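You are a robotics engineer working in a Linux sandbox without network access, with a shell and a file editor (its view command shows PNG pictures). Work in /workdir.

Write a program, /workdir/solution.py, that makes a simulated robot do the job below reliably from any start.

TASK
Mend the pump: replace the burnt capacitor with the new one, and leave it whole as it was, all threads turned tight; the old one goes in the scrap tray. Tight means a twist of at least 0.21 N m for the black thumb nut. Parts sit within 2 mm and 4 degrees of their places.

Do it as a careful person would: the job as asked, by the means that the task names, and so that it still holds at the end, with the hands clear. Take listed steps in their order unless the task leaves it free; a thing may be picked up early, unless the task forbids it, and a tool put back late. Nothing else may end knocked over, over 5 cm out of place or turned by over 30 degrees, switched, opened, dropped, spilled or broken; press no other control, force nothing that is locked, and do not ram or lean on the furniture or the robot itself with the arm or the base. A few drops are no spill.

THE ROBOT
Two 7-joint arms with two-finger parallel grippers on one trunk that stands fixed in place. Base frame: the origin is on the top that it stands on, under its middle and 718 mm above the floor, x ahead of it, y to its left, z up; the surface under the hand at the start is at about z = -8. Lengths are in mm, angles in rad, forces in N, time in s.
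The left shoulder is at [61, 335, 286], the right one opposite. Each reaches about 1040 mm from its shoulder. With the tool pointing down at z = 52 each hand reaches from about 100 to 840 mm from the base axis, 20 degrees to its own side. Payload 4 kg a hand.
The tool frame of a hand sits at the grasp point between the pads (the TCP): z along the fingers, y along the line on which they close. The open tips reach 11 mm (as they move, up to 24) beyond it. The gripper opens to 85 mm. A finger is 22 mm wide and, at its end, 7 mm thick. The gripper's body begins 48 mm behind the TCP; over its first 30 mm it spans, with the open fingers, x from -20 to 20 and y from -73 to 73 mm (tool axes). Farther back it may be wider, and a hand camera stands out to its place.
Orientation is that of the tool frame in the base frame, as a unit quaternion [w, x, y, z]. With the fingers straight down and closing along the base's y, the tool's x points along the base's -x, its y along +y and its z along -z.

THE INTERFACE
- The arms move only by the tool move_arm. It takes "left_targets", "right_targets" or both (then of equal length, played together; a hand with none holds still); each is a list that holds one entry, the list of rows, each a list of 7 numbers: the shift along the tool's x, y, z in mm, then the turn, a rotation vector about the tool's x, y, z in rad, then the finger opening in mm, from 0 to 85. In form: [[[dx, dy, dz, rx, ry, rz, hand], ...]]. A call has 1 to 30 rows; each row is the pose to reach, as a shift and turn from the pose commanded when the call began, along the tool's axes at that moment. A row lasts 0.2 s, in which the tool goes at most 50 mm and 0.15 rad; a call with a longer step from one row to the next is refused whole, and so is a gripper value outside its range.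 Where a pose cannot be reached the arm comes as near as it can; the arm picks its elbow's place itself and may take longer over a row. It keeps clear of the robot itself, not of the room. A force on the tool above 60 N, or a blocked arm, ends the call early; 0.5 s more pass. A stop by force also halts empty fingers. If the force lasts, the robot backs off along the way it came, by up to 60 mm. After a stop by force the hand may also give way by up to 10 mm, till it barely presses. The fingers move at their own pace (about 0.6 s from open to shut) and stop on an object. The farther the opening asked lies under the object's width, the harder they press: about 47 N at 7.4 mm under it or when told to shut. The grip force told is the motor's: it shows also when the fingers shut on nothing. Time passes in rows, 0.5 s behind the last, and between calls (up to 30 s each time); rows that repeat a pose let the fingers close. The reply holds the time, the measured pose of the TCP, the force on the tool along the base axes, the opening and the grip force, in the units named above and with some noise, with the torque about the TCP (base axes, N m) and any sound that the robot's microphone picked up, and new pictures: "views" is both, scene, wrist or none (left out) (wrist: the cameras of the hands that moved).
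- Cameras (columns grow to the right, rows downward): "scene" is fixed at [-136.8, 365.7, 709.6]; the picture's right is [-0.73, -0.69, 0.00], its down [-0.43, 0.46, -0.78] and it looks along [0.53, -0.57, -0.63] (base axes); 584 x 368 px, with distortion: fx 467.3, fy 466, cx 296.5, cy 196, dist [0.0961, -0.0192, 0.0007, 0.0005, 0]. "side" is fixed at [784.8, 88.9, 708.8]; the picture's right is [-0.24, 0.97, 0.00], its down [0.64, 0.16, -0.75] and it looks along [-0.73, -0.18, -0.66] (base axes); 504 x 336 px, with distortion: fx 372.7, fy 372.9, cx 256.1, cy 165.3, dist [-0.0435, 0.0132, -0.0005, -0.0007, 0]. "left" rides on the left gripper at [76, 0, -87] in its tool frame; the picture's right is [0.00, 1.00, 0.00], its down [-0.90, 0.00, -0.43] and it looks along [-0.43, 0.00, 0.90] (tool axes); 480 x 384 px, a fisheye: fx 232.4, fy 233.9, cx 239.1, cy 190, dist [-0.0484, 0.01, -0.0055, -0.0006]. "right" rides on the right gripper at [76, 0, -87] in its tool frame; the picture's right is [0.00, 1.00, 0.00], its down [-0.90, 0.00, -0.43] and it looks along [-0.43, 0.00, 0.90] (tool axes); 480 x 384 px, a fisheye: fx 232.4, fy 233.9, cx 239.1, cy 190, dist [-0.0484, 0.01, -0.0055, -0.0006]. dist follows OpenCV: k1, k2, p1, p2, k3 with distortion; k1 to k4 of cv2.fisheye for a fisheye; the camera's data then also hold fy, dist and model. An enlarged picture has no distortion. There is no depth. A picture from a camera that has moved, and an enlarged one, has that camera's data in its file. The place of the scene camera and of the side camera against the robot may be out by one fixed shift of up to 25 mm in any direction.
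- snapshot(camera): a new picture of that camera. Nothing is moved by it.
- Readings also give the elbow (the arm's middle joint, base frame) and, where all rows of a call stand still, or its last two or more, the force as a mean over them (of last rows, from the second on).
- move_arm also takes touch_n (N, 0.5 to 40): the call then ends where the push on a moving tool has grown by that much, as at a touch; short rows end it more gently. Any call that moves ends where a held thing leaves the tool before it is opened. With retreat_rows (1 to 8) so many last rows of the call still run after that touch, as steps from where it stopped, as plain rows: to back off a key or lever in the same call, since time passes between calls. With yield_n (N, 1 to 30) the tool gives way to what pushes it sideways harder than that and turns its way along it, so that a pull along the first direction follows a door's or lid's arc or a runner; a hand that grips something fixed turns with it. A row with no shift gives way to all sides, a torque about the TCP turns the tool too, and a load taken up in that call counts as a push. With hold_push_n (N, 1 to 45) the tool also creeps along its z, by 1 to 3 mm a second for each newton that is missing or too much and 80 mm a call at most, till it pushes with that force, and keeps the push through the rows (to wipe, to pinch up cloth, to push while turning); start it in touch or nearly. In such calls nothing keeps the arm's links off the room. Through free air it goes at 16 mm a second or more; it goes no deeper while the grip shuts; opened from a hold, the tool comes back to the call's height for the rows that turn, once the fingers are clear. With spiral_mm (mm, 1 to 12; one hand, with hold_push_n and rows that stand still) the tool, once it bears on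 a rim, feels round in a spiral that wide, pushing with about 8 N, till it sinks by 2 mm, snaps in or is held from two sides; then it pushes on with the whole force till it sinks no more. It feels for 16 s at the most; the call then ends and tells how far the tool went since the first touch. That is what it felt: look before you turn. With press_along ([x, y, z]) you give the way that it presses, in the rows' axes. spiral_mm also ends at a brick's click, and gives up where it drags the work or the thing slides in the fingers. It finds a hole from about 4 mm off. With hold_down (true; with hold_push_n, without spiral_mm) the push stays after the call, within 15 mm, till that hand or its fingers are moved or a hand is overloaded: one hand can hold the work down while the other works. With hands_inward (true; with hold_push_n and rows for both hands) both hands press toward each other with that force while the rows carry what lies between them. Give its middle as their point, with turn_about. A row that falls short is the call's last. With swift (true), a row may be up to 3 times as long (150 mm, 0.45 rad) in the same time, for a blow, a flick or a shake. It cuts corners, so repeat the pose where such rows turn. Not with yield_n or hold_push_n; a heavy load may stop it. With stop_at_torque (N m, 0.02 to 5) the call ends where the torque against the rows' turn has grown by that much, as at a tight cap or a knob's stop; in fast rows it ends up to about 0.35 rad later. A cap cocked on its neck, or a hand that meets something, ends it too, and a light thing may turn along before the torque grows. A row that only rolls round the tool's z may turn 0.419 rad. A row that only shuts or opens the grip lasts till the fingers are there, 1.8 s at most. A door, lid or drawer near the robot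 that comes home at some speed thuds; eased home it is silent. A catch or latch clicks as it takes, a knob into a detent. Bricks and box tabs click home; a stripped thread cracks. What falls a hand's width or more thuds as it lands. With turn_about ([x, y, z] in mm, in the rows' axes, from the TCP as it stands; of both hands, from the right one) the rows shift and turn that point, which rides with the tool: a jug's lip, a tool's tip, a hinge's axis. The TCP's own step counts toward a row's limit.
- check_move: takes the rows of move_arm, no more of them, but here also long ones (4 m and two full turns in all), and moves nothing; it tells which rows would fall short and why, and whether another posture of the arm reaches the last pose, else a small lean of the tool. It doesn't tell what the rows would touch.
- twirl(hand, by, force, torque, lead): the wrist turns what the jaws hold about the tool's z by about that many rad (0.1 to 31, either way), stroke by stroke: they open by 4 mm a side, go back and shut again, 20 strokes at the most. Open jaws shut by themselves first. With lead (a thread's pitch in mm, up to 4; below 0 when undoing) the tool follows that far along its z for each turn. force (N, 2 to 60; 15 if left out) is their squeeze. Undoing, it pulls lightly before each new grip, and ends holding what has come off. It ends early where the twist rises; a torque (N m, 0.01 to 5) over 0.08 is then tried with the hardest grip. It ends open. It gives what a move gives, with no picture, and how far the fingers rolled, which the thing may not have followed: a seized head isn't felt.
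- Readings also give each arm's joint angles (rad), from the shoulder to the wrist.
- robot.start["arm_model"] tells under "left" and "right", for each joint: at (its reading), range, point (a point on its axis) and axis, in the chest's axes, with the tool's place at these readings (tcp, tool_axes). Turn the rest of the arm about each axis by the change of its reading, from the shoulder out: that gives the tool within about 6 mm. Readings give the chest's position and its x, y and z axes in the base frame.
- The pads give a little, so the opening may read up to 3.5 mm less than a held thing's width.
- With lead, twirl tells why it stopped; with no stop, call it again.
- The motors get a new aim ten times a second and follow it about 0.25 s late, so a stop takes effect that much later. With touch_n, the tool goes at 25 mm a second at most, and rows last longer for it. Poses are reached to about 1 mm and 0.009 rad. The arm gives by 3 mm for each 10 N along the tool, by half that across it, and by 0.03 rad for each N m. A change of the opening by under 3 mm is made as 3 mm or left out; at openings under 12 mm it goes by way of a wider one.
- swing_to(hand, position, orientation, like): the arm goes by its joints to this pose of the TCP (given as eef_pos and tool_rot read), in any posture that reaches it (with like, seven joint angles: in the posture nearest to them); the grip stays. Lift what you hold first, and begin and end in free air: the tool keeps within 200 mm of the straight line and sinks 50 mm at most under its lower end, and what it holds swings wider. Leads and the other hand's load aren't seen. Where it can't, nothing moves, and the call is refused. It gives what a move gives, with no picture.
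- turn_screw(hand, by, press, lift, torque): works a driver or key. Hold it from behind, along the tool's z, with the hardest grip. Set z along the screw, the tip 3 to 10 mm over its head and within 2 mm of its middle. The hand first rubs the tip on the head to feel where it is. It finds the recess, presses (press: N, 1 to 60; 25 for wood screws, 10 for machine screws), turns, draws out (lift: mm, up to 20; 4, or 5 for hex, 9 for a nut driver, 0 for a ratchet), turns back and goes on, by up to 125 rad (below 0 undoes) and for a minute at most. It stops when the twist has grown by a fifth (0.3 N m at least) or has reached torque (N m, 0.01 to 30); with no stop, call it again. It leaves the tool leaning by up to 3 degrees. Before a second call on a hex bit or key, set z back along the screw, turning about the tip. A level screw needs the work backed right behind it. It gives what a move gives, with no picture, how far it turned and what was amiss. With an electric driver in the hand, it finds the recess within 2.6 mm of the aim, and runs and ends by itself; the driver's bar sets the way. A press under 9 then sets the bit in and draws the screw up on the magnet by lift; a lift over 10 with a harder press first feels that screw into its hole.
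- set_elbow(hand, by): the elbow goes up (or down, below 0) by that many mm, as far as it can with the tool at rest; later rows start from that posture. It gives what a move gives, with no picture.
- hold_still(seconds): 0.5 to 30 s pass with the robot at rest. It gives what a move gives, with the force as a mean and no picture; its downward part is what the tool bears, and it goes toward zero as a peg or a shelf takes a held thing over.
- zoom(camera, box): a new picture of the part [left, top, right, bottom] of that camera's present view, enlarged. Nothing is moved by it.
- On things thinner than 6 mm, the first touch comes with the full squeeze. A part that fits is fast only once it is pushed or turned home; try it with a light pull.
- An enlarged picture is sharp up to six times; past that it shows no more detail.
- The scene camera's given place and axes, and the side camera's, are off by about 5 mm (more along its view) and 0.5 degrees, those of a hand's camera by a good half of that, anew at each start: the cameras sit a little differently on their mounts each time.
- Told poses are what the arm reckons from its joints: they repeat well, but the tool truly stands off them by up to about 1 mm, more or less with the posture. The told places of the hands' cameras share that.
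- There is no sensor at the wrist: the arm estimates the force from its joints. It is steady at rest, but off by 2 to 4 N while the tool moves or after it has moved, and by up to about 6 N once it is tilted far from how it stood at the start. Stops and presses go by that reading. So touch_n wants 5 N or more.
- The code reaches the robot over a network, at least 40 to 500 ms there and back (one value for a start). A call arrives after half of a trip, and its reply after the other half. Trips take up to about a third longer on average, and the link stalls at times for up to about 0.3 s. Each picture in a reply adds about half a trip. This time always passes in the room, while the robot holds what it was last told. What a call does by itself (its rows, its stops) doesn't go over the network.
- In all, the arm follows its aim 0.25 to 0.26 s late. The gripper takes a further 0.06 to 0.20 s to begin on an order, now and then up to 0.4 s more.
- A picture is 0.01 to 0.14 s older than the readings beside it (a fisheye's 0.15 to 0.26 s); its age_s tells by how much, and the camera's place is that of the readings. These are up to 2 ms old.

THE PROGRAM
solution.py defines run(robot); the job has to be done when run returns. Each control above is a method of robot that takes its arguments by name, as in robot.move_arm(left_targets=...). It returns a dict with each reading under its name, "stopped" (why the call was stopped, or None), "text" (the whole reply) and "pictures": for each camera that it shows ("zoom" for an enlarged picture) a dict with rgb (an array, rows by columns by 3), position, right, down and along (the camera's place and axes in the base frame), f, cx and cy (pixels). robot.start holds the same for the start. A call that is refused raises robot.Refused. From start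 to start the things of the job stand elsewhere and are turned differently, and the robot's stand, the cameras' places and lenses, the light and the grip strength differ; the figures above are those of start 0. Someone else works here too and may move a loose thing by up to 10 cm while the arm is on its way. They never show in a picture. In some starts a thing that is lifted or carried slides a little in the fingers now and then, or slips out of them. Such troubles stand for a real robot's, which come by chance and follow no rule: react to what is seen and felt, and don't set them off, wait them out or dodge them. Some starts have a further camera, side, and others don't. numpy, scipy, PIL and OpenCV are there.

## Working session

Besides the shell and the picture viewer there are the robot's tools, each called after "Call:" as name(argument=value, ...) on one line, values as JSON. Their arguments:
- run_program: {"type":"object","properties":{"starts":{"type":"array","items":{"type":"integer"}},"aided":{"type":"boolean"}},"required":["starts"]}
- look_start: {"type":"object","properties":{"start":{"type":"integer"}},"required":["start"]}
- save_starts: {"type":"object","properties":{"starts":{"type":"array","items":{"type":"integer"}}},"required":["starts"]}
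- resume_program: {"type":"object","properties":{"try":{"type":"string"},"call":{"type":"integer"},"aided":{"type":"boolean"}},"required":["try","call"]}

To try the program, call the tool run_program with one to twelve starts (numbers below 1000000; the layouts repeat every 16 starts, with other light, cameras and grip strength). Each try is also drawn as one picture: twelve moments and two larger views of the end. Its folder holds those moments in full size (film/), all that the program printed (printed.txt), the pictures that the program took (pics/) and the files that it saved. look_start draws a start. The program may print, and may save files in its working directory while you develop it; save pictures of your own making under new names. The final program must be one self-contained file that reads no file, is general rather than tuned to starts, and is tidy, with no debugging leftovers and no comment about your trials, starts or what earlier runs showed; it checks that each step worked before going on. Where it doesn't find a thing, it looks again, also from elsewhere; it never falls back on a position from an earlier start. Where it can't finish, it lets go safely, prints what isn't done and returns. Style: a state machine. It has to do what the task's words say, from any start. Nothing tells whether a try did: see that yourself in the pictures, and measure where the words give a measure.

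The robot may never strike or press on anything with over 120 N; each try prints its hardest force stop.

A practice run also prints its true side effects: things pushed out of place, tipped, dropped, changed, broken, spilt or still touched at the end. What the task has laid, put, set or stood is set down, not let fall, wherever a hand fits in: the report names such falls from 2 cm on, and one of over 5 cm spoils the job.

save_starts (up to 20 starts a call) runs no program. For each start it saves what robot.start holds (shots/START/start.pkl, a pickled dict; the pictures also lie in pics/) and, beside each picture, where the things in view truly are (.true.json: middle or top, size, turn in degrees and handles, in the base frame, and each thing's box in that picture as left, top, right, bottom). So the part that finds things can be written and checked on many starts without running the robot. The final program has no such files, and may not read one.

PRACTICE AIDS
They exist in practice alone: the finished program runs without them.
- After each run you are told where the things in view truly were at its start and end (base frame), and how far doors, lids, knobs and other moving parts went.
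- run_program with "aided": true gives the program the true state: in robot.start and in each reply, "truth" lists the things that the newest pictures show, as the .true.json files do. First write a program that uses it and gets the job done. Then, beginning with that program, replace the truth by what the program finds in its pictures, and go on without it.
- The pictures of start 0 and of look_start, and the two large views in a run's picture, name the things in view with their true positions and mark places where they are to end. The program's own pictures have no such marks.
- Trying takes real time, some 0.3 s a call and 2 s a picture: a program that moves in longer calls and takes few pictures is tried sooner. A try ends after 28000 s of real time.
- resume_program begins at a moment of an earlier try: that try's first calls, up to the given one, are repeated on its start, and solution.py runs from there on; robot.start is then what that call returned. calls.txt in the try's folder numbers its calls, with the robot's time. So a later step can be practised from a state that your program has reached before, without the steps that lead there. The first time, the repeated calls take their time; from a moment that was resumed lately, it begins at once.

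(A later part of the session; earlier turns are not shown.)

```bash
cd /workdir && ls && wc -l src/*.py && cat go.py && cat mk.py && cat src/80_job.py
```

```text
dev.py
e1.py
e2.py
e3.py
e4.py
e5.py
e6.py
e7.py
ed.py
fake.py
fake2.py
go.py
go_tq.py
kin.py
lg.sh
lib0.py
ll.sh
mk.py
model.py
mont.py
off.py
pf.sh
pics
pr.sh
runs
shots
solution.py
src
src_013
src_023
src_031
src_036
src_046
start0
t
t.py
truth.py
view
x1.py
x2.py
x3.py
   146 src/10_geom.py
   104 src/20_arm.py
   358 src/30_motion.py
    67 src/40_eye.py
    90 src/45_parts.py
   313 src/50_see.py
    91 src/55_find.py
   363 src/70_bench.py
   113 src/75_grasps.py
   623 src/80_job.py
  2268 total


def instrument(job):
    import traceback
    DEV['job'] = job
    def wrap_state(name):
        f = getattr(job, name)
        def g():
            DEV['state'] = name
            print(f"== {name} #{DEV['n']} t={job.rig.readings['clock']} main={job.main.name} size={job.size:.3f} table={job.rig.table:.1f} cpu={time.process_time():.0f}")
            save_job(job, name)
            try:
                return f()
            except Trouble as e:
                where = [x.name for x in traceback.extract_tb(e.__traceback__)][1:]
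                print('!! TROUBLE', name, e, where); _b.print(f"{name}#{DEV['n']}: {e}")
                raise
            finally:
                for k, T in job.places.items():
                    if k not in seen or np.abs(seen[k] - T).max() > 0.01:
                        seen[k] = T.copy(); print('   place', k, T[:3, 3], 'x', T[:3, 0], 'z', T[:3, 2])
        setattr(job, name, g)
    seen = {}
    for name in STATES:
        if hasattr(job, name): wrap_state(name)
    def fit(name, views, T, *a, f=job.fit, **k):
        r = f(name, views, T, *a, **k); D = inverse(T) @ r[0]
        print('    fit', name, len(views), 'found %.2f' % r[1], 'moved', (r[0] - T)[:3, 3], 'turned', np.degrees(turn_vector(D[:3, :3])))
        return r
    job.fit = fit
    return job

STATES = '''survey measure unscrew park_nut check_tray press_home park_cover pull_old scrap_old pick_old pick_new relay_new hand_over check_blades plug_in
take_cover fit_cover take_nut start_nut tighten finish recover give_up inspect'''.split()

def run(robot):
    import traceback
    try:
        if 'SAVED' in globals():
            job = instrument(load_job(robot)); job.work(DEV['resume'])
        else:
            st = dict(robot.start); st['pictures'] = {k: v for k, v in st['pictures'].items() if k in HANDS}
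            pickle.dump(st, open('start.pk', 'wb')); _note(robot.start)
            instrument(Job(robot)).work()
    except Exception:
        print(traceback.format_exc()); _b.print(traceback.format_exc()[-600:])
    j = DEV['job']; _b.print('END', DEV['state'], j.rig.readings['clock'], j.main.name)
# mk.py SCRIPT [RUNFOLDER JOBFILE] -> solution.py
import sys, glob, pickle, base64, zlib, numpy as np
txt = ''.join(open(f).read() for f in sorted(glob.glob('src/*.py'))) + open('dev.py').read()
if len(sys.argv) > 2:
    folder, jobf = sys.argv[2], sys.argv[3]
    s = int(folder.rstrip('/').split('start')[-1])
    try:
        st = pickle.load(open(f'{folder}/start.pk', 'rb'))
    except FileNotFoundError:
        st = pickle.load(open((sorted(glob.glob(f'runs/*_start{s}/start.pk')) or [f'shots/{s}/start.pkl'])[-1], 'rb'))
    st = dict(st); st['pictures'] = {k: dict(v, rgb=np.zeros_like(v['rgb'])) for k, v in st['pictures'].items() if k in ('left', 'right')}
    job = pickle.load(open(glob.glob(f'{folder}/job*{jobf}*.pk')[0], 'rb'))
    txt += f"SAVED = {base64.b64encode(zlib.compress(pickle.dumps((st, job)))).decode()!r}\n"
txt += open(sys.argv[1]).read()
open('solution.py', 'w').write(txt)


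# ---------------------------------------------------------------- the job

TIGHT, TWIST_DOUBT = 0.21, 0.07             # N m: what counts as tight, and how far a mean reading may be off
STROKE, PITCH = 5 * math.pi / 6, 1.0        # five of the nut's twelve teeth; mm for each turn
HOLD_DOWN = 35.0    # N on the board while the old capacitor is pulled
MOST_STEPS, MOST_TRIES = 100, 8
ON_THE_PUMP = ("nut", "cover", "stud", *CANS)


class Job(Bench):
    """Each state does one step, checks it and names the next state."""

    def __init__(self, robot):
        super().__init__(robot)
        self.done, self.failures = set(), collections.Counter()
        self.trouble, self.afresh, self.checked_width = None, False, 0.0

    def work(self, state="survey"):
        for steps in itertools.count():
            self.rig.whim = 5.0 * self.failures[state]
            try:
                state = getattr(self, state if steps < MOST_STEPS else "give_up")()
            except Trouble as trouble:
                print(f"{state}: {trouble}")
                self.failures[state] += 1
                self.trouble, self.afresh = trouble, self.failures[state] % 3 == 0
                state = "recover" if self.failures[state] < MOST_TRIES else "give_up"
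            if state is None:
                return

    def next_step(self):
        """The state that follows from what is on the pump and in the hands."""
        arm, closing = self.holder, "new" in self.fitted
        for state in ("survey", "measure"):
            if state not in self.done:
                return state
        if arm.holds == "nut":
            return "start_nut" if closing and arm.grasp[2, 2] < -0.99 else "park_nut"
        if arm.holds == "cover":
            return "fit_cover" if closing and arm.grasp[2, 2] < -0.6 else "park_cover"
        if arm.holds == "old":
            return "scrap_old"
        if arm.holds == "new":
            return "check_blades" if arm is self.main and arm.grasp[2, 2] < -0.85 else "relay_new"
        if closing and "press_home" not in self.done:
            return "press_home"
        if closing:
            return "tighten" if "nut" in self.fitted else "take_nut" if "cover" in self.fitted else "take_cover"
        for name, fitted, loose in (("nut", "unscrew", "take_nut"), ("cover", "take_cover", "take_cover"),
                                    ("old", "pull_old", "pick_old")):
            if self.middle(name)[2] > self.socket[2, 3]:
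                return fitted if name in self.fitted else loose
        return "pick_new" if "check_tray" in self.done else "pick_old"

    @property
    def holder(self):
        return self.helper if self.helper.holds else self.main

    # -- when a step has failed

    def recover(self):
        """Brings the hands into free air, sees what they still hold, and looks for what is missing.

        A load is put down for a search, and also if it sits badly or a step keeps failing with it."""
        lost = self.trouble.name if isinstance(self.trouble, Missing) else None
        if lost:
            self.misses.append((lost, self.middle(lost)))
        for arm in (self.helper, self.main):
            if arm.holds and (not arm.squeezes or arm.width < arm.held_width - 3):
                lost, arm.holds, arm.load = arm.holds, None, ()
                self.note_fall(lost, arm.pose @ arm.grasp)
            elif arm.holds in self.fitted or (arm.holds and arm.holds == arm.other.holds):
                self.let_go(arm)
            self.back_off(arm)
            if arm.holds and (not self.check_grasp(arm) or self.afresh or lost):
                self.rest(arm.other)
                self.park(arm, leeway=15)
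        if lost:
            self.search(lost)
        elif isinstance(self.trouble, Barred) and not self.holder.holds and self.helper.eye.correction.any():
            self.main, self.helper = self.helper, self.main
        return self.next_step()

    def fallen_off(self, name):
        """Notes that a part is no longer on the pump, and gives the trouble that starts a search for it."""
        self.fitted.remove(name)
        self.note_fall(name, self.places[name])
        return Missing(name)

    def give_up(self):
        for arm in self.rig.arms:
            for self.rig.whim in (0, 10, 20):
                with contextlib.suppress(Trouble):
                    if arm.holds in self.fitted:
                        self.let_go(arm)
                    self.back_off(arm)
                    if arm.holds and arm.squeezes:
                        self.check_grasp(arm)
                        self.park(arm, leeway=8 + self.rig.whim)
                    self.rest(arm)
        steps = {"the old capacitor is not in the scrap tray": "check_tray" in self.done,
                 "the new capacitor is not fitted": "press_home" in self.done,
                 "the cover is not on": "cover" in self.fitted,
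                 "the nut is not tight": "tighten" in self.done}
        print("Not done:", "; ".join(step for step, done in steps.items() if not done) or "the hands are not at rest")

    # -- finding everything

    def survey(self):
        self.rig.table, again = -5.0, self.failures["survey"]
        offset = 70 * heading(2.0 * again) * bool(again)
        self.rest(self.main)
        for arm in (self.helper, self.main):
            for x, y, yaw, lean in ((260, 130, math.pi, 0), (330, 40, 0, 0), (230, 140, 0, -0.35), (380, 560, 0, 0)):
                T = downward(offset * (y < 500) + (x, y * arm.side, 420), yaw)
                with contextlib.suppress(Barred):
                    arm.travel([T @ spin(lean * Y), T @ spin(0.6 * Z), T @ spin(-0.6 * Z)], 85)
                    self.views.append(arm.eye.look())
        self.find_pump()
        points = landmarks(self.views)
        free = np.minimum(self.rig.distance(points, ("leaflet",)), self.rig.trunk_distance(points)) > 30
        leaflet = find_leaflet(points[free & (np.abs(points[:, 2] - 140) < 125)], self.rig.table, self.middle("pump"))
        if leaflet is not None:
            self.note("leaflet", leaflet)
            self.rig.footprints += list(apply(leaflet, list(itertools.product((-180, 180), (0,), (0, 280))))[:, :2])
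        for name in ("tray", "block", "new"):
            for T in self.sightings(name, self.views, self.rig.table + LOOKS[name].height)[:1]:
                self.note(name, T)
                self.rig.footprints += list((self.middle(name) + ring(LOOKS[name].width / 2, n=8))[:, :2])
        for name in ("tray", "new") + ("leaflet", "block") * (not again):
            if name not in self.places:
                raise Trouble(f"the {name} is nowhere to be seen")
        self.done.add("survey")
        return "measure"

    def find_pump(self):
        """Looks closer at what may be the cover until the warning sign turns up."""
        for T in self.sightings("cover", self.views, self.rig.table + PUMP_HEIGHT):
            point = apply(T, LOOKS["cover"].middle)
            arm = self.looker(point)
            with contextlib.suppress(Barred):
                self.face(arm, point, (230, 280), 0)
                cover = level_cover(arm.eye.zoom(point, 80), point[2], self.size, 20.0)
                if cover is not None:
                    self.rig.footprints += list(apply(cover, oblong(-10 * X, 220, 108))[:, :2])
                    return self.note_pump(cover)
        raise Trouble("the pump is nowhere to be seen")

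    def ease(self, arm):
        """How well the arm can do the work at the pump and the tray, with the other arm helping."""
        pump, new = self.places["pump"], self.places["new"]
        tasks = [(arm, *cover_grasps(pump, self.size)), (arm, nut_grasps(pump, self.size), 0),
                 (arm, *self.pulling_grasps(arm))]
        tasks += [(arm.other, *lying_grasps(can, self.size, "foot")[:2]) for can in (new, reversed_can(new, self.size))]
        ratings = [(hand.rate(poses, 45, ("tray", "table", *ON_THE_PUMP)) - costs).max() for hand, poses, costs in tasks]
        return np.maximum(ratings, [-150] * 3 + [-30] * 2).sum() + self.ease_at_tray(arm)

    def ease_at_tray(self, arm):
        cans, costs = leaning_cans(self.size)
        poses = self.tray_floor @ cans @ top_grasps(np.eye(4), self.size)[0][0]
        return max(-150, *(arm.rate(poses, 45, ("tray", "table", *ON_THE_PUMP)) - costs / 3))

    def measure(self):
        """Each hand looks at the warning sign from all round, to learn its camera's place and the pump's."""
        self.helper, self.main = sorted(self.rig.arms, key=self.ease)
        for arm in (self.helper, self.main):
            self.rest(arm.other)
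            if not self.circle(arm) and (arm is self.main or not self.failures["measure"]):
                raise Missing("cover")
        self.done.add("measure")
        return "unscrew"

    def circle(self, arm):
        """Tells whether the hand saw the sign well enough."""
        sign = functools.partial(self.middle, "cover")
        axes = downward(sign() + 60 * Z, 0)
        axes = (axes @ spin(-arm.chain.solve(axes)[0][0, 6] * arm.chain.sense * Z))[:3, :3]
        order, sights, miss = arm.chain.sense * (-1 if arm.joints[6] > 0 else 1), [], np.inf
        for roll, height, lean in ((-2.4, 170, 0 * X), (-1.6, 100, 0.4 * Y), (-0.8, 60, 0 * X), (-0.5, 75, -0.4 * X),
                                   (0.3, 75, 0.4 * X), (0.8, 60, 0 * X), (1.6, 75, -0.3 * Y), (2.4, 60, 0 * X)):
            away = np.cross(unit(sign() - arm.chain.shoulder), Z)
            ways = list(itertools.product((0, 50, 100), (0, 0.35, 0.7, 1.0, -0.35)))
            poses = [pose(sign(), turn(slant * away) @ axes) @ spin(roll * order * Z) @ spin(lean) @ shift(z=-height - more)
                     for more, slant in ways]
            try:
                arm.travel(arm.ranked(poses, 85, np.abs(ways) @ (0.2, 40), back=0), 85)
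            except Barred:
                continue
            view = arm.eye.zoom(sign(), 45)
            corners = sign_near(view, self.places["pump"], self.size)
            if corners is not None:
                sights.append((view, corners))
            if corners is not None and len(sights) > 1:
                cover, size, miss = calibrate(arm.eye, sights, self.places["pump"], self.size)
                if miss < 1.2:
                    self.size, self.rig.table = size, cover[2, 3] - PUMP_HEIGHT * size
                    self.note_pump(cover)
        if len(sights) < 5 or miss > 1.2:
            arm.eye.correction = np.zeros(6)
        return arm.eye.correction.any()

    # -- opening the pump

    def for_turning(self, poses, way, room=1.5):
        """Of the tool poses at the nut, those first that leave the wrist room to turn that way."""
        chain = self.main.chain
        costs = 6 * np.abs(chain.solve(poses)[0][:, 6] + room * way * chain.sense)
        return self.main.ranked(poses, 45, costs, ON_THE_PUMP)

    def nut_height(self, T):
        """How far over the cover the nut is seen on the stud with the hand turned as in T; NaN if it is not."""
        self.see_cover(self.main, T)
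        pump, view = self.places["pump"], self.main.eye.zoom(self.middle("nut"), 30)
        nut, found = self.fit("nut", [view], pump @ shift(z=3), [1.2, 1.2, 3, 0.01, 0.01, 0.2], 6)
        return nut[2, 3] - pump[2, 3] if found > PLAIN - 0.1 else np.nan

    def reach_nut(self, way):
        """Brings the open hand round the nut on the stud."""
< truncated lines 336-432 >
...arm.other), 0, ON_THE_PUMP)
                costs[i] -= 100
                break
        return poses, costs + 100

    def hold_down(self):
        """The helper presses on the board, for the pump is light enough to come up with the capacitor."""
        arm = self.helper
        arm.grip(0)
        T = arm.travel(self.press_approaches(arm), within=1.0) @ shift(z=45)
        if arm.meets(T, 12) or not arm.feel(shift(z=-20) @ T, 1.5, 9):
            raise Trouble("the helping hand does not find the board")
        arm.play([arm.aim] * 8, hold_push_n=HOLD_DOWN, hold_down=True, press_along=(-arm.aim[2, :3]).tolist())
        return T

    def pull_old(self):
        arm = self.main
        self.rest(arm.other)
        poses, costs = self.pulling_grasps(arm)
        grasp = inverse(self.socket) @ arm.travel(arm.ranked(poses, 44, costs, ("old", "stud")) @ shift(z=-55), 85)
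        self.see(arm, "pump")
        self.reach(arm, self.socket @ grasp @ shift(z=55), 44)
        try:
            self.take(arm, "old", 2 * CAN_RADIUS * self.size)
        except Trouble:
            raise self.fallen_off("old") if self.rig.has_heard("pop") else Missing("old") from None
        press = self.hold_down()
        seated, unloaded = arm.aim, arm.reading("wrist_force")[2]
        arm.rise(26, 2)
        if arm.reading("wrist_force")[2] < unloaded - 10:
            arm.go(seated, step=2)
            raise Trouble("the old capacitor does not come out")
        self.fitted.remove("old")
        self.helper.go(press, step=5)
        self.helper.advance(-45)
        self.rest(self.helper)
        arm.rise(60, 15)
        return "scrap_old"

    def see_tray(self, arm):
        self.face(arm, self.middle("tray"), (130, 200), 70)
        self.see(arm, "tray")

    def scrap_old(self):
        arm = self.holder
        self.see_tray(arm)
        stands, costs = self.stands(arm)
        self.lower(arm, arm.ranked(self.tray_floor @ stands @ inverse(arm.grasp), 45, costs, ("tray", "table")))
        return "check_tray"

    def check_tray(self):
        arm = self.looker(self.middle("tray"))
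        self.see_tray(arm)
        view = arm.eye.zoom(self.middle("tray"), 70)
        inside = apply(self.places["tray"], np.mgrid[-36:37:2, -32:33:2, 16:17].reshape(3, -1).T)
        if not np.diff(np.nanpercentile(sample(brownness(view), view.project(inside)), [35, 94])) > 0.17:
            raise Missing("old")
        self.done.add("check_tray")
        return "pick_new"

    def pick_old(self):
        if np.linalg.norm((self.middle("old") - self.middle("tray"))[:2]) < 35:
            self.done.add("check_tray")
        else:
            self.pick("old", [(arm, "across", -self.ease_at_tray(arm)) for arm in self.rig.arms])
        return self.next_step()

    # -- the new capacitor

    def pick(self, name, ways):
        """Picks a lying capacitor up in the best of the ways (arm, kind of grasp, cost); tells the kind."""
        arm, ignore = self.looker(self.middle(name)), (name, "table")
        self.face(arm, self.middle(name), (90, 140, 200))
        self.see(arm, name)
        for _ in range(3):
            can, options = self.places[name], []
            for arm, way, cost in ways:
                poses, costs, width = lying_grasps(can, self.size, way)
                rating = (arm.rate(poses, width + 14, ignore, 48) - costs).max() - cost
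                options.append((rating + self.rig.whim * self.rig.dice.random(), arm, way, poses, costs, width))
            _, arm, way, poses, costs, width = max(options, key=lambda option: option[0])
            self.rest(arm.other)
            T = arm.travel(arm.ranked(poses, width + 14, costs, ignore, 48) @ shift(z=-48), width + 14) @ shift(z=48)
            self.see(arm, name)
            distance, angle = gap(can, self.places[name])
            if distance < 6 and angle < 0.12:
                self.reach(arm, self.places[name] @ inverse(can) @ T, width + 14, back=48)
                self.take(arm, name, width)
                arm.advance(-48, 12)
                self.check_grasp(arm)
                return way
        raise Missing(name)

    def pick_new(self):
        ways = [(arm, way, cost) for arm in self.rig.arms for way, cost in (("across", 25), ("ends", 35))]
        return "hand_over" if self.pick("new", [(self.helper, "foot", 0), *ways]) == "foot" else "relay_new"

    def relay_new(self):
        """Lays the capacitor where the helper can take it by its foot."""
        arm, rolls = self.holder, np.array([0, 0.3, -0.3, 0.6, -0.6])
        self.rest(arm.other)
        spots, costs = self.free_spots(self.helper, self.middle("pump") * (1, 0.5, 1) + 80 * X, 120)
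        cans = np.array([lying(spot + CAN_RADIUS * self.size * Z, yaw) for spot in spots for yaw in ROLLS])
        grasps, grasp_costs, width = lying_grasps(cans[0], self.size, "foot")
        foot = inverse(cans[0]) @ grasps[grasp_costs.argmin()]
        costs = np.repeat(costs, len(ROLLS)) - self.helper.rate(shift(z=20) @ cans @ foot, width + 14, ("table",))
        poses = cans[:, None] @ [spin(roll * Z) for roll in rolls] @ self.upside(arm) @ inverse(arm.grasp)
        self.lower(arm, arm.ranked(poses, arm.width + 14, np.add.outer(costs, 25 * np.abs(rolls)).ravel(), ("table",)))
        return "pick_new"

    def meetings(self, offer, grasps):
        """Poses of the capacitor in mid-air, the best first, that suit the helper at offer and the main hand at one
        of the grasps; both are given in the capacitor's frame."""
        level = inverse(frame((0, 0, 0), Z, offer[:3, 2]))
        places = np.array(list(itertools.product(range(130, 420, 70), range(-200, 201, 100), (170, 250, 330))))
        cans, costs = [], []
        for place, cost in zip(places, self.rig.brink(places) + 0.15 * places[:, 2]):
            for azimuth, lean, roll in itertools.product((1.1, 1.57, 2.0), (0.7, 1.0), (0, 0.4, -0.4)):
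                axis = math.sin(lean) * heading(azimuth * self.main.side) + math.cos(lean) * Z
                cans.append(frame(place, axis, -Z) @ spin(roll * Z) @ level)
                costs.append(cost + 5 * abs(roll))
        costs = costs - self.main.rate(np.array(cans)[:, None] @ grasps, 50, back=90).reshape(len(cans), -1).max(1)
        return self.helper.ranked(np.array(cans) @ offer, 50, costs, back=90) @ inverse(offer)

    def read_blades(self, arm, views):
        """Puts the roll of the capacitor in the hand right, by views that are given in the hand's frame."""
        rolled, plain = fit_blades(views, arm.grasp, self.size)
        if plain < PLAIN_BLADES:
            raise Trouble("the capacitor's blades are not to be seen")
        arm.grasp = rolled

    def hand_over(self):
        giver, taker = self.helper, self.main
        poses, costs = top_grasps(self.socket, self.size)
        grasp = inverse(self.socket) @ taker.ranked(poses, 44, costs, ("stud",))[0]
        grasps = np.array([spin((roll + CAN_FLAT) * Z) @ grasp for roll in (0, math.pi)])
        self.read_blades(giver, [giver.eye.zoom(apply(giver.pose @ giver.grasp, 10 * Z), 35).within(giver.pose)])
        giver.travel(self.meetings(inverse(giver.grasp), grasps) @ inverse(giver.grasp))
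        self.check_grasp(giver)
        can = giver.pose @ giver.grasp
        grasp = inverse(can) @ taker.travel(taker.ranked(can @ grasps, 50, back=90) @ shift(z=-85), 50) @ shift(z=85)
        taker.go(can @ grasp @ shift(z=-35))
        can, found = self.fit("new", [taker.eye.zoom(apply(can, 25 * Z), 40)], can, [2, 2, 2, 0.02, 0.02, 1e-4], 6)
        if found < PLAIN - 0.15:
            raise Trouble("the new capacitor is not to be seen in the helping hand")
        self.places["new"] = can
        taker.go(can @ grasp @ shift(z=-28), within=0.7)
        if taker.meets(can @ grasp):
            raise Trouble("the hands met")
        self.take(taker, "new", 2 * CAN_RADIUS * self.size)
        giver.holds, giver.load = None, ()
        giver.grip(55)
        giver.advance(-60)
        return "check_blades"

    def check_blades(self):
        """The helper looks from two sides at the blades of the capacitor in the main hand."""
        arm, looker, views = self.main, self.helper, []
        self.checked_width = arm.width
        stance = frame(55 * X - 35 * Z, -X, -Z)
        grasps = np.array([spin(roll * Z) for roll in ROLLS]) @ inverse(arm.grasp)
        if gap(looker.pose, arm.pose)[0] > 200:
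            can = self.meetings(stance, grasps)[0]
            arm.travel(arm.ranked(can @ grasps, 50, back=0))
        else:
            can = arm.pose @ arm.grasp
            can = frame(can[:3, 3], can[:3, 2], -looker.pose[:3, 2])
        looker.travel(looker.ranked([can @ spin(roll * Z) @ stance for roll in (0, 0.4, -0.4)], 70, np.arange(3), back=0), 70)
        for wanted in (0, 1.0):
            toward = (inverse(arm.pose @ arm.grasp) @ looker.pose)[:3, 3]
            rolls = wrap(bearing(toward) + np.array([wanted, -wanted, wanted + math.pi, math.pi - wanted]))
            poses = [arm.pose @ arm.grasp @ spin(roll * Z) @ inverse(arm.grasp) for roll in rolls]
            with contextlib.suppress(Barred):
                arm.travel(arm.ranked(poses, 40, 5 * np.abs(rolls), back=0, other=True))
            views.append(looker.eye.zoom(apply(arm.pose @ arm.grasp, 15 * Z), 38).within(arm.pose))
        if not self.check_grasp(arm, views):
            raise Trouble("the new capacitor is not to be seen in the hand")
        self.read_blades(arm, views)
        return "plug_in"

    def plug_in(self):
        """Touches the board beside the slots to learn its height, feels for the slots and starts the blades in them."""
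        arm, depth = self.main, BLADE_LENGTH * self.size
        poses = np.array([self.socket @ spin(roll * Z) @ inverse(arm.grasp) for roll in (0, math.pi)])
        T = arm.ranked(poses, 40, 3 * poses[:, :3, 0] @ self.socket[:3, 0], ("stud", "pump"))[0]
        home = inverse(self.socket) @ T @ arm.grasp
        self.see_board(arm, T)
        arm.travel(shift(z=75) @ self.socket @ home @ inverse(arm.grasp))
        self.check_slide(arm)
        if abs(arm.width - self.checked_width) > 0.25:
            raise Trouble("the new capacitor has rolled in the fingers")
        T = self.socket @ home @ inverse(arm.grasp)
        T[2, 3] = arm.peck(pose(-4.5 * self.socket[:3, 0]) @ T, depth + 8, -5)[2] - depth
        arm.rise(5)
        self.rig.heard.clear()
        arm.seat(T, depth, depth - 1.7, 1.0)
        arm.press(T[2, 3] - 2, 26.0, "snap")
        self.let_go(arm)
        self.fitted.add("new")
        self.note("new", self.socket)
        arm.advance(-55)
        return "press_home"

    def press_home(self):
        """The contacts may take more force than the grip can carry, so the shut fingers press on the top."""
        arm = self.main
        if not self.rig.has_heard("snap"):
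            poses, costs = top_grasps(self.socket, self.size)
            top = apply(self.socket, CAN_LENGTH * self.size * Z)
            poses = arm.ranked([tips_on(top, T) for T in poses], 0, costs, ("stud", "new"))
            arm.grip(0)
            T = shift(z=-30) @ arm.travel(shift(z=30) @ poses)
            arm.peck(T, BLADE_LENGTH + 6, -10)
            arm.press(T[2, 3] - 4, 54.0, "snap")
            proud = arm.pose[2, 3] - T[2, 3]
            arm.rise(45)
            if not self.rig.has_heard("snap") and abs(proud) > 2:
                raise Trouble("the new capacitor does not go home")
        self.done.add("press_home")
        return "take_cover"

    # -- closing the pump

    def fit_cover(self):
        arm, pump, lift = self.main, self.places["pump"], (COVER_HEIGHT + STUD_HEIGHT) * self.size
        arm.travel(shift(z=lift + 25) @ pump @ inverse(arm.grasp))
        self.check_slide(arm)
        T = pump @ inverse(arm.grasp)
        arm.go(shift(z=lift + 5) @ T, within=0.7)
        if arm.meets(shift(z=18) @ T, 9):
            raise Trouble("the cover meets something on its way down")
        arm.seat(T, 13.0, 2.2, 0.8)
        if arm.pose[2, 3] < T[2, 3] - 6:
            raise Missing("pump")
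        self.let_go(arm)
        arm.advance(-50)
        self.note("cover", pump)
        self.see_cover(arm, T)
        distance, angle = gap(self.places["cover"], pump)
        if distance > 3 or angle > 0.03:
            raise Trouble("the cover does not sit on the pump")
        self.fitted.add("cover")
        return "take_nut"

    def take_nut(self):
        arm = self.main

        def grasps():
            poses, costs = loose_nut_grasps(self.places["nut"], self.size)
            return arm.ranked(poses, 42, costs, ("nut", "table"))

        camera, _, fingers = grasps()[0][:3, :3].T
        self.peer(arm, self.middle("nut"), downward(0 * X, bearing(0.1 * camera - fingers)), 10, 60)
        self.see(arm, "nut")
        self.reach(arm, grasps()[0], 42)
        self.take(arm, "nut", NUT_WIDTH * self.size)
        arm.advance(-50, 15)
        return self.next_step()

    def start_nut(self):
        """Gives the nut its first turn without letting go, and tries with a light pull whether it has caught."""
        arm, rim = self.main, STUD_HEIGHT * self.size

        def homes():
            return self.for_turning(np.array([self.places["pump"] @ spin(roll * Z) @ inverse(arm.grasp) for roll in ROLLS]), 1, 2.4)

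        self.see_cover(arm, homes()[0])
        home = shift(z=-40) @ arm.travel(shift(z=40) @ homes()) @ arm.grasp
        if self.check_grasp(arm) and arm.grasp[2, 2] > -0.99:
            return "park_nut"
        T = home @ inverse(arm.grasp)
        arm.go(shift(z=rim + 4) @ T, step=15, within=0.4)
        if not arm.feel(shift(z=-3) @ T, 0.8, 6):
            raise Trouble("the nut does not find the stud")
        about = arm.aim @ arm.grasp
        arm.play([about @ spin(-0.14 * k * Z) @ inverse(arm.grasp) for k in range(1, 31)], hold_push_n=6.0)
        if not arm.tug():
            raise Trouble("the nut has not caught the thread")
        self.let_go(arm, 16)
        self.fitted.add("nut")
        nut = upright(self.places["nut"][:3, 3], bearing(arm.aim[:3, 0]))
        arm.go(nut_grasps(nut, self.size)[0], step=5, within=0.7)
        return "tighten"

    def tighten(self):
        """Runs the nut down until the twist rises, and turns on until it is tight by the measure of the open hand."""
        arm = self.main
        self.turn_nut(1, 2 * TIGHT, "torque asked for", "turns too hard")
        start, idle = arm.aim, arm.wring(-np.inf)
        arm.go(start)
        arm.grip(0)
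        twist = arm.wring(idle + TIGHT + 2 * TWIST_DOUBT) - idle
        self.leave_nut()
        if twist < TIGHT + TWIST_DOUBT:
            raise Trouble("the nut is not tight yet")
        if not self.nut_height(start) < 4.5:
            raise Trouble("the nut is not seen down on the cover")
        self.done.add("tighten")
        return "finish"

    def finish(self):
        for arm in self.rig.arms:
            self.rest(arm)


def run(robot):
    Job(robot).work()
```

```bash
cd /workdir && sed -n 190,300p src/80_job.py
```

```text
                continue
            view = arm.eye.zoom(sign(), 45)
            corners = sign_near(view, self.places["pump"], self.size)
            if corners is not None:
                sights.append((view, corners))
            if corners is not None and len(sights) > 1:
                cover, size, miss = calibrate(arm.eye, sights, self.places["pump"], self.size)
                if miss < 1.2:
                    self.size, self.rig.table = size, cover[2, 3] - PUMP_HEIGHT * size
                    self.note_pump(cover)
        if len(sights) < 5 or miss > 1.2:
            arm.eye.correction = np.zeros(6)
        return arm.eye.correction.any()

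    # -- opening the pump

    def for_turning(self, poses, way, room=1.5):
        """Of the tool poses at the nut, those first that leave the wrist room to turn that way."""
        chain = self.main.chain
        costs = 6 * np.abs(chain.solve(poses)[0][:, 6] + room * way * chain.sense)
        return self.main.ranked(poses, 45, costs, ON_THE_PUMP)

    def nut_height(self, T):
        """How far over the cover the nut is seen on the stud with the hand turned as in T; NaN if it is not."""
        self.see_cover(self.main, T)
        pump, view = self.places["pump"], self.main.eye.zoom(self.middle("nut"), 30)
        nut, found = self.fit("nut", [view], pump @ shift(z=3), [1.2, 1.2, 3, 0.01, 0.01, 0.2], 6)
        return nut[2, 3] - pump[2, 3] if found > PLAIN - 0.1 else np.nan

    def reach_nut(self, way):
        """Brings the open hand round the nut on the stud."""
        height = self.nut_height(self.for_turning(nut_grasps(self.places["pump"], self.size), way)[0])
        nut = self.places["pump"] @ shift(z=np.clip(np.nan_to_num(height, nan=4) - 1.5, 0, 7))
        self.reach(self.main, self.for_turning(nut_grasps(nut, self.size), way)[0], 45)

    def leave_nut(self):
        self.main.grip(50)
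        self.main.advance(-50)

    def turn_nut(self, way, torque, *reports):
        """Turns the nut until the robot gives one of the reports; stroke by stroke, lest the arm wind itself up."""
        arm = self.main
        for _ in range(30):
            if gap(arm.pose, self.places["pump"])[0] > 45:
                self.reach_nut(way)
            start = arm.aim
            text = arm.act("twirl", by=STROKE * way, force=25.0, lead=PITCH * way, torque=torque)["text"]
            if any(report in text for report in reports):
                return
            if "shut on nothing" in text:
                raise self.fallen_off("nut")
            arm.go(shift(z=arm.pose[2, 3] - start[2, 3]) @ start)
            if arm.wound:
                self.leave_nut()
        raise Trouble(f"the nut does not come {'tight' if way > 0 else 'off'}")

    def unscrew(self):
        arm = self.main
        self.turn_nut(-1, 0.7, "come off")
        self.fitted.remove("nut")
        self.hold(arm, "nut", inverse(nut_grasps(np.eye(4), self.size)[0]))
        arm.opening = 0.0
        arm.advance(-25)
        self.check_grasp(arm)
        return "park_nut"

    def park_nut(self):
        self.park(self.holder)
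        return self.next_step()

    def take_cover(self):
        """From the pump or from the table; from there, if there is room, with a hold that suits the pump."""
        arm, opening = self.main, COVER_WIDTH * self.size + 13

        def grasps():
            poses, costs = cover_grasps(self.places["cover"], self.size)
            costs = costs - arm.rate(cover_grasps(self.places["pump"], self.size)[0], opening, ON_THE_PUMP).clip(-100)
            return arm.ranked(poses, opening, costs, ("cover", "stud", *CANS))

        if not tipped(self.places["cover"]):
            if "new" in self.fitted and self.middle("cover")[2] < self.deck[2]:
                self.see_board(arm, self.places["pump"] @ inverse(self.places["cover"]) @ grasps()[0])
            self.see_cover(arm, grasps()[0])
        if tipped(self.places["cover"]):
            return "turn_cover"
        self.reach(arm, grasps()[0], opening)
        self.take(arm, "cover", COVER_WIDTH * self.size, 5.0)
        arm.rise(12, 3)
        self.fitted.discard("cover")
        arm.rise((COVER_HEIGHT + STUD_HEIGHT) * self.size + 4, 12)
        self.check_slide(arm)
        return self.next_step()

    def turn_cover(self):
        """Takes a cover that has fallen over, so as to set it down a quarter turn nearer to upright."""
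        arm = self.main

        def grasps():
            poses, costs = tipped_cover_grasps(self.places["cover"], self.size)
            return arm.ranked(poses, 80, costs, ("cover",))

        self.peer(arm, self.middle("cover"), grasps()[0], 0, 110)
        self.see(arm, "cover")
        if tipped(self.places["cover"]):
            span = cover_span(self.places["cover"]) * self.size
            self.reach(arm, grasps()[0], span + 15)
            self.take(arm, "cover", span, 5.0)
            arm.rise(50, 12)
            return "park_cover"
        return "take_cover"
```

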